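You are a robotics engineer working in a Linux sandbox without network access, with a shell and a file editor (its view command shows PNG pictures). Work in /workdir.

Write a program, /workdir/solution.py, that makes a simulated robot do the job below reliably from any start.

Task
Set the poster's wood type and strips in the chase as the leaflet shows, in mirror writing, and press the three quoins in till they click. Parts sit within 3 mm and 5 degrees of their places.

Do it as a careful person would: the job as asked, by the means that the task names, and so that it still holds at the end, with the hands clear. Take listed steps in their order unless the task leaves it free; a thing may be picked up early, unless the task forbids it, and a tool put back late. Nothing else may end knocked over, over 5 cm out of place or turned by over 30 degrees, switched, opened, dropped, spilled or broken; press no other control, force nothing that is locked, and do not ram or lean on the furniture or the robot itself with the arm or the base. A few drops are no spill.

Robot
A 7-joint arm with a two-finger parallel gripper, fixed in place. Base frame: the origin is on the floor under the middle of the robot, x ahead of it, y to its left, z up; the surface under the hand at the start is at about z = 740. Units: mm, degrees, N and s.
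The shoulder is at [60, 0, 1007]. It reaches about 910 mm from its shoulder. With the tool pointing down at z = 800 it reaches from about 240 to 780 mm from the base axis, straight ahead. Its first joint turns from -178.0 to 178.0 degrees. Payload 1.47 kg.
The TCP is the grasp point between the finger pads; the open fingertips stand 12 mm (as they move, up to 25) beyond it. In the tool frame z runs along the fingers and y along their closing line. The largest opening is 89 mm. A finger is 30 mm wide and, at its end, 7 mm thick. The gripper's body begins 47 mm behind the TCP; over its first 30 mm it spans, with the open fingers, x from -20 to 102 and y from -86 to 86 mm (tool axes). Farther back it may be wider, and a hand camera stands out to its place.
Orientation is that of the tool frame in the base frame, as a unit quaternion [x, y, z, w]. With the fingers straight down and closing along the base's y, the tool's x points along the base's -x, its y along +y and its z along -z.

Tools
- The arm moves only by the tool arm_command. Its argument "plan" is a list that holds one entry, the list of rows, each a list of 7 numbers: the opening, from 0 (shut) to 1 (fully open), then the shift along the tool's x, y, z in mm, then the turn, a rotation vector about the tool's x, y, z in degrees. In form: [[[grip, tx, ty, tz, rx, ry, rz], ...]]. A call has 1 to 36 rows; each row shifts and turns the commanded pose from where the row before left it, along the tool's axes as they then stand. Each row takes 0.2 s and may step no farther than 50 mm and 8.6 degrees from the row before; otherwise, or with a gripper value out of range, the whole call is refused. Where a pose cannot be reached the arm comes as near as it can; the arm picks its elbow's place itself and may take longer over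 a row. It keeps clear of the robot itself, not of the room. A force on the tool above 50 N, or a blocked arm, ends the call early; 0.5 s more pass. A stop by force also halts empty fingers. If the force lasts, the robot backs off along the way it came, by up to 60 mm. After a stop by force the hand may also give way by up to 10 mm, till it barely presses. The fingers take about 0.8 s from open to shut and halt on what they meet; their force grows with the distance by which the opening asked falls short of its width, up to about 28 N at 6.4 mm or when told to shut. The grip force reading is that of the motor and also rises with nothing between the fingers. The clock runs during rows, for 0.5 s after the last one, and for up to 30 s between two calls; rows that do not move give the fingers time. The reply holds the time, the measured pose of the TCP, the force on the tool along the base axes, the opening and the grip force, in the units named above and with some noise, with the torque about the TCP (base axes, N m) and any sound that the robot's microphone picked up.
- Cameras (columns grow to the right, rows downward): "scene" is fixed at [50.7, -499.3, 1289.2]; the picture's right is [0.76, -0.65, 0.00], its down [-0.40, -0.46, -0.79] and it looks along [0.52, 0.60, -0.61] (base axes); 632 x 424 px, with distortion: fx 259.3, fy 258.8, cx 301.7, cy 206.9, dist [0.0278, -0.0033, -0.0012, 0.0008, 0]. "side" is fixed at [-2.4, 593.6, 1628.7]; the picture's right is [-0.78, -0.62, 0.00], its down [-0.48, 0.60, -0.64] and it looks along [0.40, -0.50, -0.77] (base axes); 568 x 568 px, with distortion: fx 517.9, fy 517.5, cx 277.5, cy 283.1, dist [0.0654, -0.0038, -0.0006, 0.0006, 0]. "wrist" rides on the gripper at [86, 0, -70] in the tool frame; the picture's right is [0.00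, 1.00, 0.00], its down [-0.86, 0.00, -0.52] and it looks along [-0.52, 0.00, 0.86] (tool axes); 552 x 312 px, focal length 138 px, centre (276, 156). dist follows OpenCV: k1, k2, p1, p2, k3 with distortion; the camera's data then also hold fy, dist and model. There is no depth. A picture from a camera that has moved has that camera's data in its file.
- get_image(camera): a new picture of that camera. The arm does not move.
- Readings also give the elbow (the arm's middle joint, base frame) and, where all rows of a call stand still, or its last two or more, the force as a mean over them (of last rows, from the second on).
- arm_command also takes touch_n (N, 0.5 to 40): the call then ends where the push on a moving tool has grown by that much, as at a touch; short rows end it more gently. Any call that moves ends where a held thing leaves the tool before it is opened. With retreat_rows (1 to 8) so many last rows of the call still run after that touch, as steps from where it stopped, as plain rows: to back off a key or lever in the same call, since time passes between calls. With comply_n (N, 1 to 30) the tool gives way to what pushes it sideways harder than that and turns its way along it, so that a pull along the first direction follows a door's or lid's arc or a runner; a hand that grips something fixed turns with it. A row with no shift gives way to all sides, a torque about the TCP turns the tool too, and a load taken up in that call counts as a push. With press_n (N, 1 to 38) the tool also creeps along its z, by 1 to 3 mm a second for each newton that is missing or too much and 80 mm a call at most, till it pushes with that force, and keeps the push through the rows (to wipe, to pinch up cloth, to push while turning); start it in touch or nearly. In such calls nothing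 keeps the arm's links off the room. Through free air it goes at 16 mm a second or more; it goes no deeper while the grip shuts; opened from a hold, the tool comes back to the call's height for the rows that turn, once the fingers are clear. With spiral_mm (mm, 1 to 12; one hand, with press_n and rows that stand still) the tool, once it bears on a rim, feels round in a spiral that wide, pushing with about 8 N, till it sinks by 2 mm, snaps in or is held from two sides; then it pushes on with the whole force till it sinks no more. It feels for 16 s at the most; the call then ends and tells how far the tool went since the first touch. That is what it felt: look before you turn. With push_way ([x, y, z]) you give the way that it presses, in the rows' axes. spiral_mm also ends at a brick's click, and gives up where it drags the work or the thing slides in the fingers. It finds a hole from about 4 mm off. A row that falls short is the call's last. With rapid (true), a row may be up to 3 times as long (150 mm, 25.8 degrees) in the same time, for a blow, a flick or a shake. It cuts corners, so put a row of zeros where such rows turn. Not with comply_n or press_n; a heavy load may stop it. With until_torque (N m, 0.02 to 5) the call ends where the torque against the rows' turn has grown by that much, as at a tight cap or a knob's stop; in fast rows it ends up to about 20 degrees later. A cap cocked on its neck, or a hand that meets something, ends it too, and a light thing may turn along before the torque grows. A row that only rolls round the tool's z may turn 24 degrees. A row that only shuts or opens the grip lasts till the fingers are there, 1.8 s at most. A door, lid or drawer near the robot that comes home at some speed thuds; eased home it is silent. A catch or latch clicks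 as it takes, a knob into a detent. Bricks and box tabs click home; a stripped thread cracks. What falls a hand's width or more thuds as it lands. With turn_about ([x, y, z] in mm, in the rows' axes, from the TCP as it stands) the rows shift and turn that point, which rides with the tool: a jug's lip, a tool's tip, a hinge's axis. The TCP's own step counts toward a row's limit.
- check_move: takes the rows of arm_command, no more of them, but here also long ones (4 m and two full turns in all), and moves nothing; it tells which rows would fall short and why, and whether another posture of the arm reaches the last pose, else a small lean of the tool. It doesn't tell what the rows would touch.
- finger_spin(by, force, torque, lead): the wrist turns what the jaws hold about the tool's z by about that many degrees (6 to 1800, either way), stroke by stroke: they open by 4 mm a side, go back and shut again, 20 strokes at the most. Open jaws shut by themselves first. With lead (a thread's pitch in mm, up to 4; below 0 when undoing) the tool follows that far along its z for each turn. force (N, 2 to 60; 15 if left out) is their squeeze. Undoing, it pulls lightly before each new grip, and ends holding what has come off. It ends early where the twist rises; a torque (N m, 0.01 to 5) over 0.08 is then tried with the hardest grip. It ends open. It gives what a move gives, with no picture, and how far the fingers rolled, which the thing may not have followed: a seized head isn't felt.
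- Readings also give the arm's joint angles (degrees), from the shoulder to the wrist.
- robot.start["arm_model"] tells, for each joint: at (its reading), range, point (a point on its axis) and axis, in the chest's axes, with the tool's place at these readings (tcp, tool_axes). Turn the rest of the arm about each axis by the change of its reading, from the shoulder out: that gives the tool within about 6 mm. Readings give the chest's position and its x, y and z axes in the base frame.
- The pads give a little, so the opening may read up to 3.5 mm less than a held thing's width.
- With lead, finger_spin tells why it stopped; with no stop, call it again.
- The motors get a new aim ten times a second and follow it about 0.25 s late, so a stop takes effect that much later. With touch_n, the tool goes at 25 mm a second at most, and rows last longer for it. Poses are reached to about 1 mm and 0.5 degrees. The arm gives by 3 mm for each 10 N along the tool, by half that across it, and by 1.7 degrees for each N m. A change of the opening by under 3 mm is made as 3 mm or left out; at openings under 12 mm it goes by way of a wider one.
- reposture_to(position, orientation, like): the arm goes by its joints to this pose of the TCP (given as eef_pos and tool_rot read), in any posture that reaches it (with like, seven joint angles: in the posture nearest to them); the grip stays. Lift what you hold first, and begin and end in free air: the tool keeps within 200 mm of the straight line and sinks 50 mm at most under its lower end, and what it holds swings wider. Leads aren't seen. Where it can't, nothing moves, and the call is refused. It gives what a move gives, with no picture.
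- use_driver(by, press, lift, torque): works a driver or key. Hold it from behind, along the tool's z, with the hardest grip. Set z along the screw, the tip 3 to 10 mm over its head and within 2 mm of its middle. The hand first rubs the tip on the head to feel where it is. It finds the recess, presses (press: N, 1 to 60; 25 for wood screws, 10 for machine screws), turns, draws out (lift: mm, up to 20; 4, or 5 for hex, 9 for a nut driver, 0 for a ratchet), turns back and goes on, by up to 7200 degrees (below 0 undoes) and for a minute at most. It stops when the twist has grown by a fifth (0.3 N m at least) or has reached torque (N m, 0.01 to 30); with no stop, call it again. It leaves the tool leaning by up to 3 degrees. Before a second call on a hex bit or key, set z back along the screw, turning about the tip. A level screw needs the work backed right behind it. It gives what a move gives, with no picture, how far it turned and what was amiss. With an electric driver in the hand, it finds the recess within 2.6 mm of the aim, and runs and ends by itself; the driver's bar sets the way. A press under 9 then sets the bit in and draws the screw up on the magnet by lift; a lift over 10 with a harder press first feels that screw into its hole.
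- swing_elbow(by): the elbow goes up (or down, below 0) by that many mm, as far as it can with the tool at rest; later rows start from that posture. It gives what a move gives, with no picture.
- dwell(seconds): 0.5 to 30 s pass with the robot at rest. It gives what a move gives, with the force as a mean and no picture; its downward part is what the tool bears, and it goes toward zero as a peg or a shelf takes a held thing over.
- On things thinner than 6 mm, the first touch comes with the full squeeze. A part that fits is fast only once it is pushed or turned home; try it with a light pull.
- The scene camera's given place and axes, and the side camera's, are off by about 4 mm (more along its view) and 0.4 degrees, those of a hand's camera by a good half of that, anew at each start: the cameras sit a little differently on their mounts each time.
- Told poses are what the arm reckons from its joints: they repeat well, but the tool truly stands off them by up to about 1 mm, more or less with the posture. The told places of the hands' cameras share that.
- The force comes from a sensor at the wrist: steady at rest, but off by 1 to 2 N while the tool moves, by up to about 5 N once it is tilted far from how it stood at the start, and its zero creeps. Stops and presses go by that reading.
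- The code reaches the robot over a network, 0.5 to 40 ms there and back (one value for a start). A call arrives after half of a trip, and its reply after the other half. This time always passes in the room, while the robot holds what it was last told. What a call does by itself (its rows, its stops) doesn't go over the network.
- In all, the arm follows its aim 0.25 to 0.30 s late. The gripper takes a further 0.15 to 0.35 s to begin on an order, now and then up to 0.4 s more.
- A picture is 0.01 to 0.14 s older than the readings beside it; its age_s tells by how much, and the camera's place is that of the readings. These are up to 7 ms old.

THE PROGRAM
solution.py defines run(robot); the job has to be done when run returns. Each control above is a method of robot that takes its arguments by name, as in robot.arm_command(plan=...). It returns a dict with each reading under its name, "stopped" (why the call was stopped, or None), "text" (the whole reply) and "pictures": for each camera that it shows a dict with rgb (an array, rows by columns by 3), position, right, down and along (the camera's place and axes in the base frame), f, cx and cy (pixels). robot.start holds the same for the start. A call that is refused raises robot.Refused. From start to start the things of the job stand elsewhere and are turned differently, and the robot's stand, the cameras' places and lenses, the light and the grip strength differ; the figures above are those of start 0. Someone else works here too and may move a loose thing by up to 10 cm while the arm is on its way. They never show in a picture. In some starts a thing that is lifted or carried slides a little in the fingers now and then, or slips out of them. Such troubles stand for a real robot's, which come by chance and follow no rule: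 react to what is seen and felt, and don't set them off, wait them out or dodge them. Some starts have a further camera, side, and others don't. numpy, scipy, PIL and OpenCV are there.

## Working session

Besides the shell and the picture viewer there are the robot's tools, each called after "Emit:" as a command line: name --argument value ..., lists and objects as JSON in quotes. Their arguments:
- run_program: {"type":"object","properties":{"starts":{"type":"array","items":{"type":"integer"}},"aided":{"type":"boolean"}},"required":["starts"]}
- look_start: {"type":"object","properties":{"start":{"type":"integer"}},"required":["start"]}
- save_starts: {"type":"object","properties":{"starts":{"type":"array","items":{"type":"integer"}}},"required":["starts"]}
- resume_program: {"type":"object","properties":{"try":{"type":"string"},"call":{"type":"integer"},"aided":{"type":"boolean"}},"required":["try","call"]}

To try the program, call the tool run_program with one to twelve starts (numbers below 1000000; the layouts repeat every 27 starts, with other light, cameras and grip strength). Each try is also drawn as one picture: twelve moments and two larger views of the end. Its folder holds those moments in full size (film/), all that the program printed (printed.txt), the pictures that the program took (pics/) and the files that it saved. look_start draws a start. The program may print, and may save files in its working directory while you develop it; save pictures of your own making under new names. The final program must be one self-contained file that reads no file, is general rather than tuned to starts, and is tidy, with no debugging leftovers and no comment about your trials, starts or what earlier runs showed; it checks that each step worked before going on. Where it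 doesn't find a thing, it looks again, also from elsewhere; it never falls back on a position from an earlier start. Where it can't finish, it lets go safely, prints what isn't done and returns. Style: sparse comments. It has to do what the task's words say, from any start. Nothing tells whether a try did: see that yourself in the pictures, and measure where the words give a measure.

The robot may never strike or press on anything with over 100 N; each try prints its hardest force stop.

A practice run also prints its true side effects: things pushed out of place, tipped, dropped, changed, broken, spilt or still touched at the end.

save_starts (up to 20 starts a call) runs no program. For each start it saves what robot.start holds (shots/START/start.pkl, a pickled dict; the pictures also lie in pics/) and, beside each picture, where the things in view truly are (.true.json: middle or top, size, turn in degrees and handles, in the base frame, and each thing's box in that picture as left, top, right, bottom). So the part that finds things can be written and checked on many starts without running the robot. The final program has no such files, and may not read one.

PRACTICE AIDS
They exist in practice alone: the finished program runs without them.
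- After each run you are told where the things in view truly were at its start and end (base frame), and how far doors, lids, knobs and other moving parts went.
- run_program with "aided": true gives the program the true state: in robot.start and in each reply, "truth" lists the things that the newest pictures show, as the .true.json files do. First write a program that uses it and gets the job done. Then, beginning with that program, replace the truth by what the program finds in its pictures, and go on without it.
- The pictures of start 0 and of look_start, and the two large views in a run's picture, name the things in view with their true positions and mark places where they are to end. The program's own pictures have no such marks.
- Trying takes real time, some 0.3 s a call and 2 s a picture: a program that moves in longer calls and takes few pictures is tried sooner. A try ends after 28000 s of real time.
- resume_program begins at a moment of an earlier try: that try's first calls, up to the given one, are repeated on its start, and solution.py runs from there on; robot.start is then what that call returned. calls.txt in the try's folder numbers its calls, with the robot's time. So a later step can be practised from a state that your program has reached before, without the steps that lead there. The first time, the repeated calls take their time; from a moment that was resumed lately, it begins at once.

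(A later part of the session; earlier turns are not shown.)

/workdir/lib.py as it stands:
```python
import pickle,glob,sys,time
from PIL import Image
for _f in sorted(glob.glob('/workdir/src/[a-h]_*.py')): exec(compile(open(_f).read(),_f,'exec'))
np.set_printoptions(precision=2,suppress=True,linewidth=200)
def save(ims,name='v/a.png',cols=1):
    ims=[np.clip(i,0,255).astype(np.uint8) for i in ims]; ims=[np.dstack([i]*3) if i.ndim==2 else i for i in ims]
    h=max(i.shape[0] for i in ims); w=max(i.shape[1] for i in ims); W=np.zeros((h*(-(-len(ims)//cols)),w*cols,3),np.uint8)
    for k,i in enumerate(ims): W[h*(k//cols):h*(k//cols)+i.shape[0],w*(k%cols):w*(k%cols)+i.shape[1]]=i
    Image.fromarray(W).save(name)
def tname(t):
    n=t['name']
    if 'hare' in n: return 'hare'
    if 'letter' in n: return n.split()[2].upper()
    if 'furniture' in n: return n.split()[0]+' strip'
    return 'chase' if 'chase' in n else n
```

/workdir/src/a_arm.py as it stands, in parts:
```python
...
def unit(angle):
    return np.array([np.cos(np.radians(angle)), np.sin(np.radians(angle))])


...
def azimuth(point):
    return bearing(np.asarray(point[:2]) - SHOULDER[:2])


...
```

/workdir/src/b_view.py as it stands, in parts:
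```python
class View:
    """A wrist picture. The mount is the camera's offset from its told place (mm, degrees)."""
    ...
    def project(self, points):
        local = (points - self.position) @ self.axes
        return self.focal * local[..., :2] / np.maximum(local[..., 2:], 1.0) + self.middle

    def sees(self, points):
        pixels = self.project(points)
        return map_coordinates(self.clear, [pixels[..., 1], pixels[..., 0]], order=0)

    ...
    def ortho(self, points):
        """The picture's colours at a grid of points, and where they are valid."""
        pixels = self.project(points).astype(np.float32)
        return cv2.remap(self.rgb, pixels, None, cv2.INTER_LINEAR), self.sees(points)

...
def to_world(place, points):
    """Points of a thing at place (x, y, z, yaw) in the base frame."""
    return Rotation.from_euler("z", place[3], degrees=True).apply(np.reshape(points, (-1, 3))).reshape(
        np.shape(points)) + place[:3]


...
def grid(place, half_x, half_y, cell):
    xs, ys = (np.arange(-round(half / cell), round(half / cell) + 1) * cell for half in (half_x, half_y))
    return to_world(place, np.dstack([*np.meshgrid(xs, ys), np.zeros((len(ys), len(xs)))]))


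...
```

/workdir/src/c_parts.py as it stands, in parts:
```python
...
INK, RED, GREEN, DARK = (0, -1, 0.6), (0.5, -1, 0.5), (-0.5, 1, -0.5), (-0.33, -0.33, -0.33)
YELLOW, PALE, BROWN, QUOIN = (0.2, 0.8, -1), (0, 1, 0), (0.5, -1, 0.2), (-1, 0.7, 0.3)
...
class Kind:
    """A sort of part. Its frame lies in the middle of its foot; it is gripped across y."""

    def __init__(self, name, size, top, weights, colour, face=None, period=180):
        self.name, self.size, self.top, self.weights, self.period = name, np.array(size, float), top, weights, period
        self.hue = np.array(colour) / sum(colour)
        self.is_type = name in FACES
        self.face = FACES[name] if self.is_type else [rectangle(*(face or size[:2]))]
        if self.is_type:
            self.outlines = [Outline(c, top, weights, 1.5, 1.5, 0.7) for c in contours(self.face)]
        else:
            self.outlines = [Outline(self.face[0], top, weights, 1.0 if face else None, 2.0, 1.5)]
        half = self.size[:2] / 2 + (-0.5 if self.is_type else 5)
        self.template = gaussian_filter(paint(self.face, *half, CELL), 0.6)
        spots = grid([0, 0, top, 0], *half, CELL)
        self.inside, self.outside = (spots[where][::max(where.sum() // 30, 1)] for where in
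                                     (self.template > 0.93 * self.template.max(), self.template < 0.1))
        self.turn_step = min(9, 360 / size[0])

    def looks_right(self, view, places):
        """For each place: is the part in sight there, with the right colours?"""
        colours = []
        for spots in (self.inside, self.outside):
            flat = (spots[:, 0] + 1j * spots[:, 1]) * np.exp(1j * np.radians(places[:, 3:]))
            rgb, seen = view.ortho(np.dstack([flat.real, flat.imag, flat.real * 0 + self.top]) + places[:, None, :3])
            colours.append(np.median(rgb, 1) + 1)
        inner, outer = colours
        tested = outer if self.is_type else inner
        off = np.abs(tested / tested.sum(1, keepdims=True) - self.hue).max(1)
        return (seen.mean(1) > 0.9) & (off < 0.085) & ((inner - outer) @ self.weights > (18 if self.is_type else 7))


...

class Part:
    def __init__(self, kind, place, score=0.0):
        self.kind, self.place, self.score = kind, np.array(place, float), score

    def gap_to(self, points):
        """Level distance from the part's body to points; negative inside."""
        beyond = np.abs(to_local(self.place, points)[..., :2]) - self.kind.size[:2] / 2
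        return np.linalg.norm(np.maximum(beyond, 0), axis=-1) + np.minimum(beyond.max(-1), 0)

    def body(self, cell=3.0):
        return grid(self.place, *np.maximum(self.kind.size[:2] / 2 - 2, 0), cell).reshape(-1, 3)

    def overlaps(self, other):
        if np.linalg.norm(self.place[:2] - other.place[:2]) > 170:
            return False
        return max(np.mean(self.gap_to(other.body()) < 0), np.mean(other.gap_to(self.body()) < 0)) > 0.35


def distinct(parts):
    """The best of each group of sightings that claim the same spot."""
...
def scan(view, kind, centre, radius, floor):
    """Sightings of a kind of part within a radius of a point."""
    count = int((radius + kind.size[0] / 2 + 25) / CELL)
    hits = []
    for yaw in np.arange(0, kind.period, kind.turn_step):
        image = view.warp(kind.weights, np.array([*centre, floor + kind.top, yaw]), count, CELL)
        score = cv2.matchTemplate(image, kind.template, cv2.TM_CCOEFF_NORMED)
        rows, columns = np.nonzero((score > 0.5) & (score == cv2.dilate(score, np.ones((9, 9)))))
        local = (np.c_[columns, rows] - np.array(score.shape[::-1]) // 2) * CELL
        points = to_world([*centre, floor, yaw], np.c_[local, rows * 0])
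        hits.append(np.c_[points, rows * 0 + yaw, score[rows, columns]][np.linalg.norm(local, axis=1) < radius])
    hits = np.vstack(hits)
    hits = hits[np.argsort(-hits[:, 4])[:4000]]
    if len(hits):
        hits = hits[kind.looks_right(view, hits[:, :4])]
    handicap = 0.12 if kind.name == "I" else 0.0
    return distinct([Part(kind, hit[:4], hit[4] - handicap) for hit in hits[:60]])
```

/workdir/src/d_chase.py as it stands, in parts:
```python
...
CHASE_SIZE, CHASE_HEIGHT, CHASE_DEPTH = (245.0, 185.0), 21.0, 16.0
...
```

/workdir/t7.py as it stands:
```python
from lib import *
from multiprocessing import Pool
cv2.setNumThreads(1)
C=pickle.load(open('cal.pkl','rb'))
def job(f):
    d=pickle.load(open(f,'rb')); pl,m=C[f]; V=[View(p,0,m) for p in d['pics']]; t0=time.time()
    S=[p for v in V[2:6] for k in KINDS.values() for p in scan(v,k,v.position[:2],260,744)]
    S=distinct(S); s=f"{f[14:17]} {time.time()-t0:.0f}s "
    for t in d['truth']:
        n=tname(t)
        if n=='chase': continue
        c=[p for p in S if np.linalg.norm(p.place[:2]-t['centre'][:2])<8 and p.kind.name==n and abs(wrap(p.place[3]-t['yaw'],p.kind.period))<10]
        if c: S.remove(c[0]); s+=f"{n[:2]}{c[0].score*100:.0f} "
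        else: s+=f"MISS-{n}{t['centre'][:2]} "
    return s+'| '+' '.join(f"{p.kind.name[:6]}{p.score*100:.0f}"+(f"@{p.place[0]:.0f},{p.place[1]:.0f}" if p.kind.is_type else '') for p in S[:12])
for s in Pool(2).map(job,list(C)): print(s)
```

```bash
cd /workdir && python - <<'EOF'
s=open('src/c_parts.py').read()
s=s.replace('''    def __init__(self, name, size, top, weights, colour, face=None, period=180):
        self.name, self.size, self.top, self.weights, self.period = name, np.array(size, float), top, weights, period
        self.hue = np.array(colour) / sum(colour)
''','''    def __init__(self, name, size, top, weights, tint, leeway, face=None, period=180):
        self.name, self.size, self.top, self.weights, self.period = name, np.array(size, float), top, weights, period
        self.tint, self.leeway = tint, leeway
''')
a=s.index('    def looks_right'); b=s.index('class Part')
s=s[:a]+'''    def doubt(self, view, places):
        """For each place: how far the colours there (green and blue over red) are from the part's."""
        colours = []
        for spots in (self.inside, self.outside):
            flat = (spots[:, 0] + 1j * spots[:, 1]) * np.exp(1j * np.radians(places[:, 3:]))
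            rgb, seen = view.ortho(np.dstack([flat.real, flat.imag, flat.real * 0 + self.top]) + places[:, None, :3])
            colours.append(np.median(rgb, 1) + 1)
        inner, outer = colours
        doubt = 1.0 * ((seen.mean(1) < 0.9) | ((inner - outer) @ self.weights < (18 if self.is_type else 6)))
        if self.is_type and self.name != "hare":
            doubt += np.maximum((inner[:, 0] - inner[:, 2]) / np.maximum(outer[:, 0] - outer[:, 2], 1) - 0.45, 0)
            inner = outer
        return doubt + 2 * np.maximum(np.abs(inner[:, 1:] / inner[:, :1] - self.tint) - self.leeway, 0).sum(1)


def letter(name, width, period=360):
    return Kind(name, (width, 42, 21), 23, INK, (0.76, 0.4), (0.08, 0.12), period=period)


KINDS = {kind.name: kind for kind in [
    letter("N", 31, 180), letter("E", 25), letter("P", 28), letter("O", 32, 180), letter("I", 14, 180),
    letter("D", 30), letter("U", 30), letter("T", 27), letter("S", 28, 180),
    Kind("hare", (46, 42, 21), 23, INK, (0.28, 0.22), (0.12, 0.14), period=360),
    Kind("long strip", (162, 17, 16), 16, YELLOW, (0.7, 0.17), (0.06, 0.06)),
    Kind("dark strip", (137, 17, 16), 16, BROWN, (0.55, 0.27), (0.05, 0.09)),
    Kind("reglet", (162, 8, 16), 16, PALE, (0.89, 0.48), (0.08, 0.12)),
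    Kind("rule", (162, 11, 21), 23, RED, (0.33, 0.17), (0.14, 0.12), face=(162, 4.5)),
    Kind("short quoin", (44, 19.5, 21), 21, QUOIN, (1.85, 1.3), (0.55, 0.3)),
    Kind("long quoin", (58, 19.5, 21), 21, QUOIN, (1.85, 1.3), (0.55, 0.3)),
]}


'''+s[b:]
s=s.replace('''        hits = hits[kind.looks_right(view, hits[:, :4])]
    handicap = 0.12 if kind.name == "I" else 0.0
    return distinct([Part(kind, hit[:4], hit[4] - handicap) for hit in hits[:60]])''','''        hits[:, 4] -= kind.doubt(view, hits[:, :4]) + (0.12 if kind.name == "I" else 0)
    return distinct([Part(kind, hit[:4], hit[4]) for hit in hits[np.argsort(-hits[:, 4])[:40]] if hit[4] > 0.55])''')
open('src/c_parts.py','w').write(s)
EOF
cat >> src/d_chase.py <<'EOF'


LEAFLET_WIDTH, LEAFLET_HEIGHT, LEAFLET_LEAN = 416.0, 262.0, 0.58


def spot_leaflet(view, chase):
    """The middle of the leaflet's lower edge, with x pointing behind it: score and place."""
    cell, best = 3.0, (0.0, None)
    for yaw in azimuth(chase) + np.arange(-45, 45, 1.0):
        points = grid([*(chase[:2] + 220 * unit(yaw)), chase[2] - CHASE_HEIGHT, yaw], 135, 420, cell)
        colours, valid = view.ortho(points)
        white = np.log(colours.min(2) + 12)
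        rise = np.clip(np.roll(white, -2, 1) - np.roll(white, 2, 1), -0.2, 0.4) * valid * (colours.min(2) > 20)
        score = cv2.blur(rise[:, 2:-2], (1, round(LEAFLET_WIDTH / cell)), borderType=cv2.BORDER_CONSTANT)
        at = np.unravel_index(score.argmax(), score.shape)
        if score[at] > best[0]:
            best = (score[at], np.array([*points[:, 2:-2][at], yaw]))
    return best
EOF
OMP_NUM_THREADS=1 python t7.py | sed 's/MISS-\([^[]*\)\[[^]]*\]/-\1/g'
cat > t9.py <<'EOF'
from lib import *
C=pickle.load(open('cal.pkl','rb')); ims=[]
for f in C:
    d=pickle.load(open(f,'rb')); pl,m=C[f]; V=[View(p,0,m) for p in d['pics']]
    S=[spot_leaflet(v,pl) for v in (V[0],V[1],V[6])]; print(f[14:17],*[f"{s:.2f} {p[[0,1,3]].round()}" for s,p in S])
    if f[14:17] in ('114','121'):
        for z in (790,810,830,850):
            c=to_world(S[2][1],[-20,650,0]); g=grid([*c[:2],z,S[2][1][3]],220,220,1)
            a,b=[v.ortho(g)[0][...,0] for v in (V[1],V[3])]; ims.append(np.dstack([a,b,b])*1.3)
save(ims,cols=4)
EOF
python t9.py
```

```text
112 12s O91 P90 E91 N85 ha91 S89 T87 U91 D90 -I O90 lo68 lo94 da74 da86 | long q94 reglet94 rule89 reglet78 reglet76 reglet75 P64@83,703 P63@751,407 P62@123,848 P62@765,436 reglet61 P60@785,423
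114 12s O87 P89 E90 N84 ha92 S93 -T U90 -D I71 O92 lo83 lo97 da64 -dark strip | long q94 reglet89 rule88 dark s62 short 61 reglet61 P60@716,-177 P60@716,-273 P60@721,401 P60@716,-88 P60@716,-133 P59@591,-314
131 11s O92 P90 E85 N88 ha92 S90 -T U89 D91 -I O91 lo96 lo95 da92 da93 | long q95 reglet94 rule92 reglet72 dark s70 dark s66 reglet62 long q62 P62@164,805 reglet62 P61@725,295 short 61
109 12s O86 P88 -E N91 ha94 S93 -T U88 D93 -I O91 lo95 lo97 -dark strip da84 | long q94 reglet91 rule90 short 80 reglet67 reglet66 T64@638,698 T64@751,614 reglet63 P61@620,-47 P60@657,-293 P60@666,468
110 13s O81 P88 E89 N83 ha90 S88 -T U88 D87 -I O83 lo94 lo94 da66 -dark strip | long q93 short 93 reglet88 rule73 I70@510,-176 I68@512,-237 short 66 dark s66 reglet62 P61@599,-66 reglet61 reglet61
113 13s O94 P93 E86 N85 ha92 S94 -T U91 D94 -I O86 lo97 lo97 da87 da91 | long q95 reglet91 rule89 reglet74 reglet72 I66@782,-95 P64@358,434 T63@782,-59 I63@749,-60 P63@525,490 P62@608,484 reglet62
121 13s O90 P92 E90 -N ha93 S93 -T U84 D90 -I O86 lo96 lo97 -dark strip da91 | long q94 reglet92 rule88 reglet79 reglet75 reglet70 reglet64 T63@165,887 dark s63 short 63 P62@718,240 T61@23,889
122 13s O86 P93 E93 N84 ha94 S92 -T U87 D91 -I O93 lo95 lo94 da91 da91 | rule96 long q94 reglet94 short 93 dark s73 dark s71 reglet65 dark s65 dark s64 P62@98,762 dark s60 dark s59
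124 12s O89 P93 -E N90 ha94 S90 T89 U90 D90 I74 O95 lo95 lo96 -dark strip da91 | long q95 rule93 reglet92 reglet66 dark s65 dark s63 T61@750,563 reglet60 P60@672,276 P60@655,-351 P59@672,312 reglet59
126 14s O92 -P E88 N82 ha92 -S -T U91 D90 -I O85 lo96 lo97 -dark strip da92 | long q96 short 95 reglet93 rule82 reglet80 reglet76 reglet67 P66@403,469 reglet65 P65@674,-310 T64@746,564 reglet63
128 12s O92 P93 E93 N90 ha93 S94 T92 U90 D92 I79 O94 lo93 lo93 da92 da89 | rule95 reglet94 short 88 dark s67 dark s66 P62@374,722 reglet61 P61@307,787 P60@817,249 reglet59 P59@124,812 P58@330,778
130 14s O87 P92 E87 N88 ha95 -S -T U93 D93 I76 O89 -long strip lo97 da93 da89 | short 96 short 95 long q95 reglet89 rule88 reglet72 reglet71 T66@693,662 short 65 P65@392,422 P61@666,-155 dark s60
134 14s O94 P91 E88 N91 ha91 S93 T91 U90 D91 I70 O92 lo96 lo96 da93 da84 | short 95 long q95 reglet94 rule92 short 92 reglet67 P63@747,342 P62@100,541 P62@705,213 dark s61 P60@723,231 P60@773,333
112 0.40 [477. 607.  38.] 0.40 [470. 617.  38.] 0.33 [528. 550.  41.]
114 0.40 [770. 119.  -2.] 0.40 [770. 116.  -2.] 0.38 [770.  97.  -0.]
131 0.40 [531. 554.  41.] 0.40 [535. 550.  41.] 0.40 [539. 546.  42.]
109 0.40 [716. 116.  -1.] 0.40 [716. 116.  -1.] 0.40 [716. 109.  -0.]
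110 0.40 [711. 117.  -0.] 0.40 [717. 111.  -0.] 0.40 [713. 117.  -1.]
113 0.40 [715. -19.  -2.] 0.40 [715. -16.  -2.] 0.40 [715. -16.  -2.]
121 0.40 [485. 533.  43.] 0.40 [487. 527.  43.] 0.40 [498. 524.  43.]
122 0.40 [516. 558.  45.] 0.40 [520. 557.  44.] 0.40 [524. 557.  44.]
124 0.40 [715.  67.  -2.] 0.40 [715.  67.  -2.] 0.40 [717.  58.  -1.]
126 0.40 [717.  65.  -1.] 0.40 [720.  62.  -1.] 0.40 [720.  59.  -1.]
128 0.40 [550. 607.  47.] 0.40 [554. 607.  47.] 0.40 [557. 605.  47.]
130 0.40 [662. 159.  -2.] 0.40 [661. 156.  -2.] 0.40 [664. 153.  -2.]
134 0.40 [521. 633.  41.] 0.40 [532. 619.  42.] 0.39 [540. 614.  44.]
```

View /workdir/v/a.png

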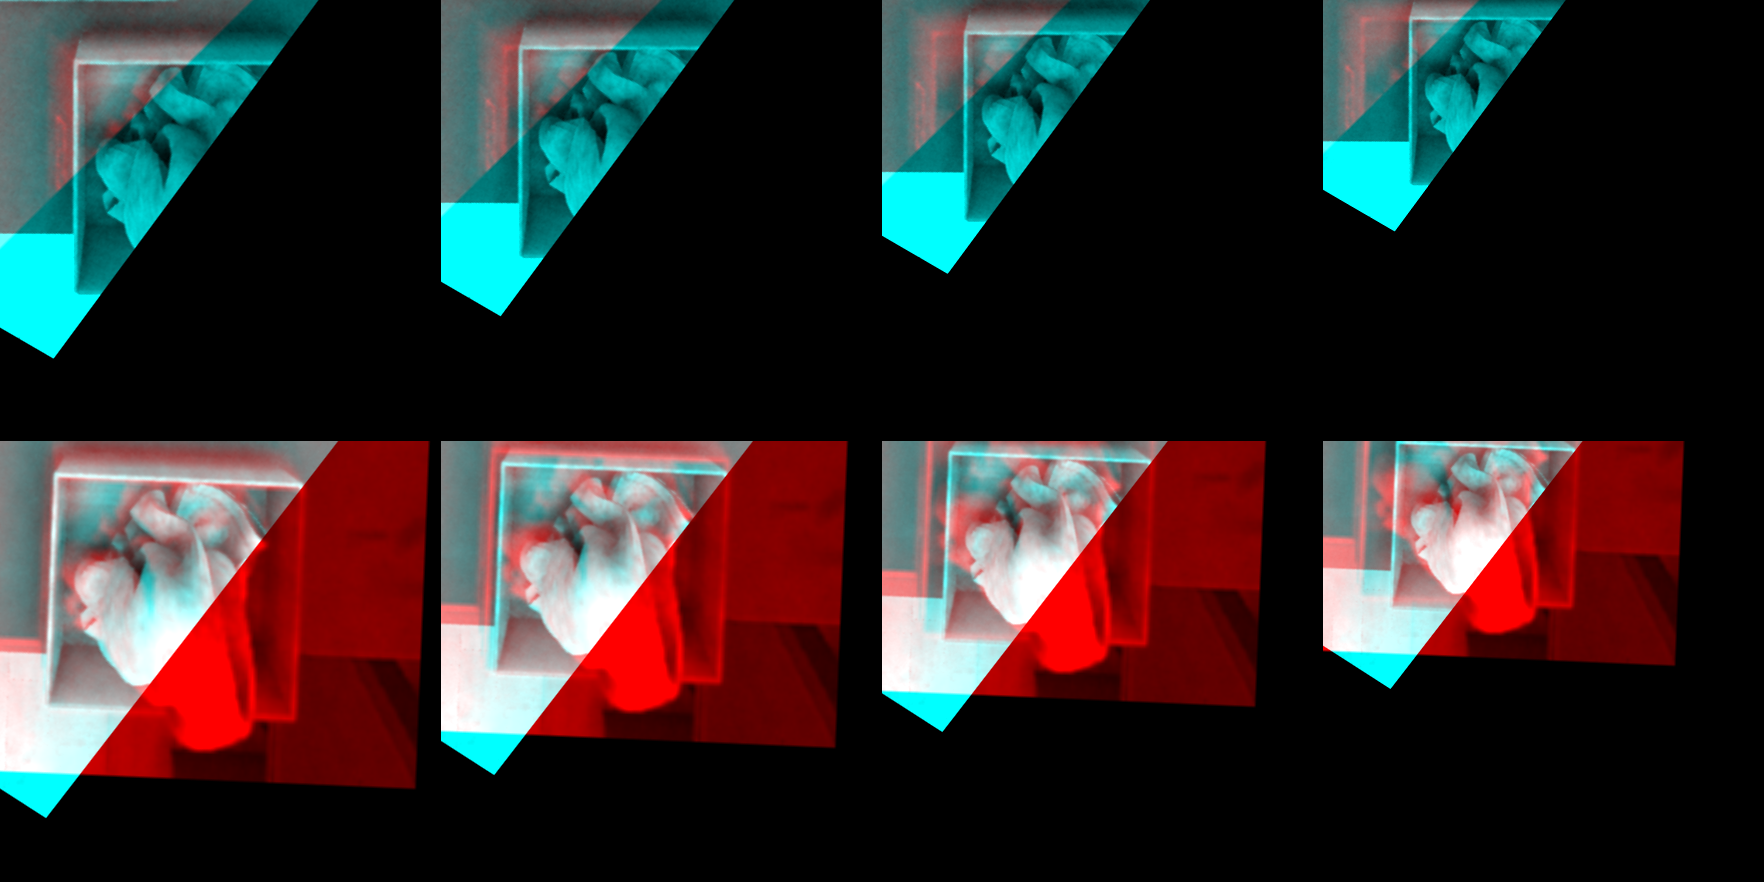

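```bash
cd /workdir
cat > t10.py <<'EOF'
from lib import *
pics=pickle.load(open('runs/004_start0/p.pkl','rb'))
up=np.array([0.507,-0.007,0.862]); o=np.array([664,0,741.]); rt=np.array([-0.014,-1,0]); 
m=np.zeros(6); V=[View(p,88.8,m) for p in pics]
c=o+rt*100+up*45
print([(i,np.linalg.norm(v.position-c).round(),v.project(c).round()) for i,v in enumerate(V) if v.sees(c[None])[0]])
ims=[]
for i in (13,14,15):
    if i>=len(V): continue
    X,H=np.meshgrid(np.arange(45,165,1/7),np.arange(90,0,-1/7)); ims.append(cv2.remap(V[i].rgb,V[i].project(o+X[...,None]*rt+H[...,None]*up).astype(np.float32),None,cv2.INTER_CUBIC))
save(ims,cols=2)
# tray rim height by two views
P=pickle.load(open('runs/011_start0/p.pkl','rb')); m=np.array([0.89,0.6,-6.84,-0.14,-0.24,0.05]); W=[View(p,88.8,m) for p in P]
ims=[]
for z in (750,753,756,759):
    g=grid([320,-290,z,82],130,60,1/3); a,b=[W[i].ortho(g)[0][...,0] for i in (32,28)]; ims.append(np.dstack([a,b,b])*1.2)
save(ims,'v/b.png',cols=2)
EOF
python t10.py
```

```text
[(0, np.float64(431.0), array([241., 203.])), (1, np.float64(357.0), array([130.,  63.])), (4, np.float64(340.0), array([447., 242.])), (6, np.float64(240.0), array([310., 243.])), (7, np.float64(241.0), array([240., 243.])), (10, np.float64(223.0), array([407., 206.])), (11, np.float64(300.0), array([492., 206.])), (12, np.float64(242.0), array([475., 172.])), (13, np.float64(139.0), array([274., 172.]))]
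```

View /workdir/v/a.png

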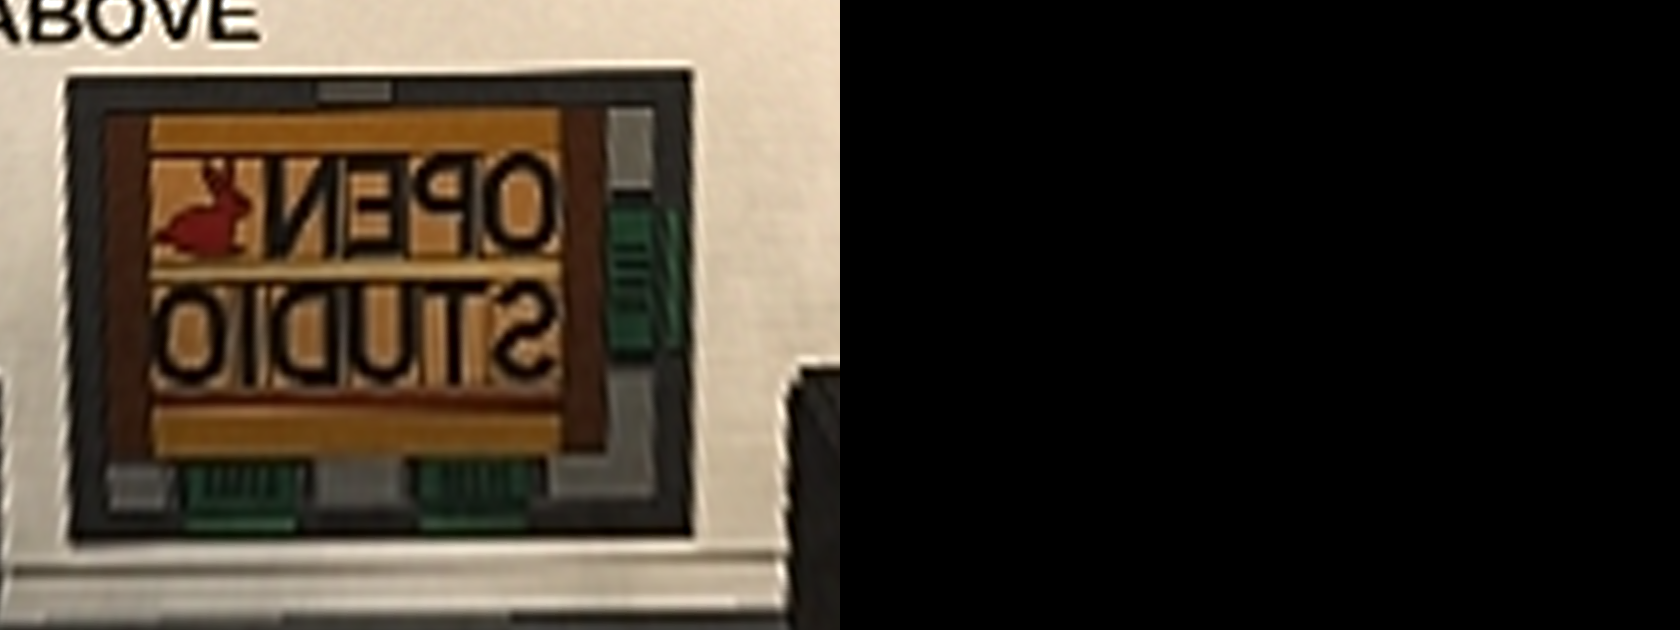

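View /workdir/v/b.png

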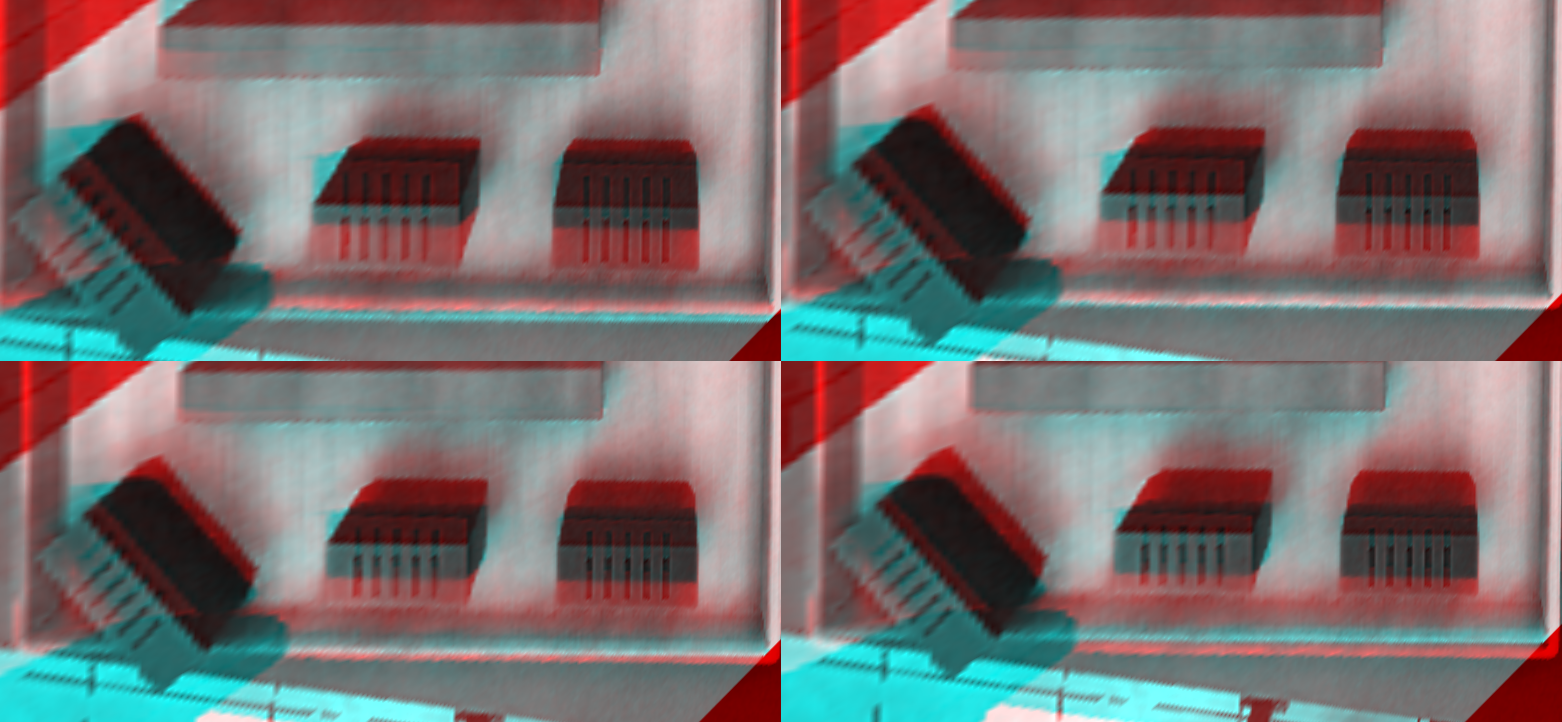

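```bash
cd /workdir
cat > t11.py <<'EOF'
from lib import *
import json
for s in range(27):
    th={}
    for f in glob.glob(f'shots/{s}/pics/*.true.json'):
        for t in json.load(open(f))['things']: th[(t['name'],tuple(t['centre']))]=t
    P=[Part(KINDS[tname(t)],[*t['centre'][:2],t['foot_top_z'][0],t['yaw']]) for t in th.values() if tname(t) in KINDS]
    o=[]
    for p in P:
        L,W=p.kind.size[:2]/2
        g=min(q.gap_to(grid(p.place,L,W,.5)[[0,-1]].reshape(-1,3)).min() for q in P if q is not p)
        def room(ax):
            a,b=(L,W) if ax==0 else (W,L); pl=p.place+[0,0,0,90*ax]
            for d in np.arange(1,20,1):
                pts=to_world(pl,[[x,sg*(b+d),0] for x in np.linspace(-16,16,17) for sg in(-1,1)])
                if min(q.gap_to(pts).min() for q in P if q is not p)<0: return int(d)
            return 20
        if room(0)<14: o.append(f"{p.kind.name[:4]}:{g:.0f},y{room(0)},x{room(1)}")
    print(s,*o,end=' | ')
EOF
python t11.py
```

```text
0 | 1 | 2 | 3 | 4 | 5 | 6 U:12,y13,x20 | 7 | 8 | 9 | 10 | 11 | 12 | 13 | 14 | 15 | 16 | 17 I:16,y13,x20 | 18 | 19 | 20 | 21 | 22 | 23 | 24 P:12,y13,x20 | 25 | 26 | 
```

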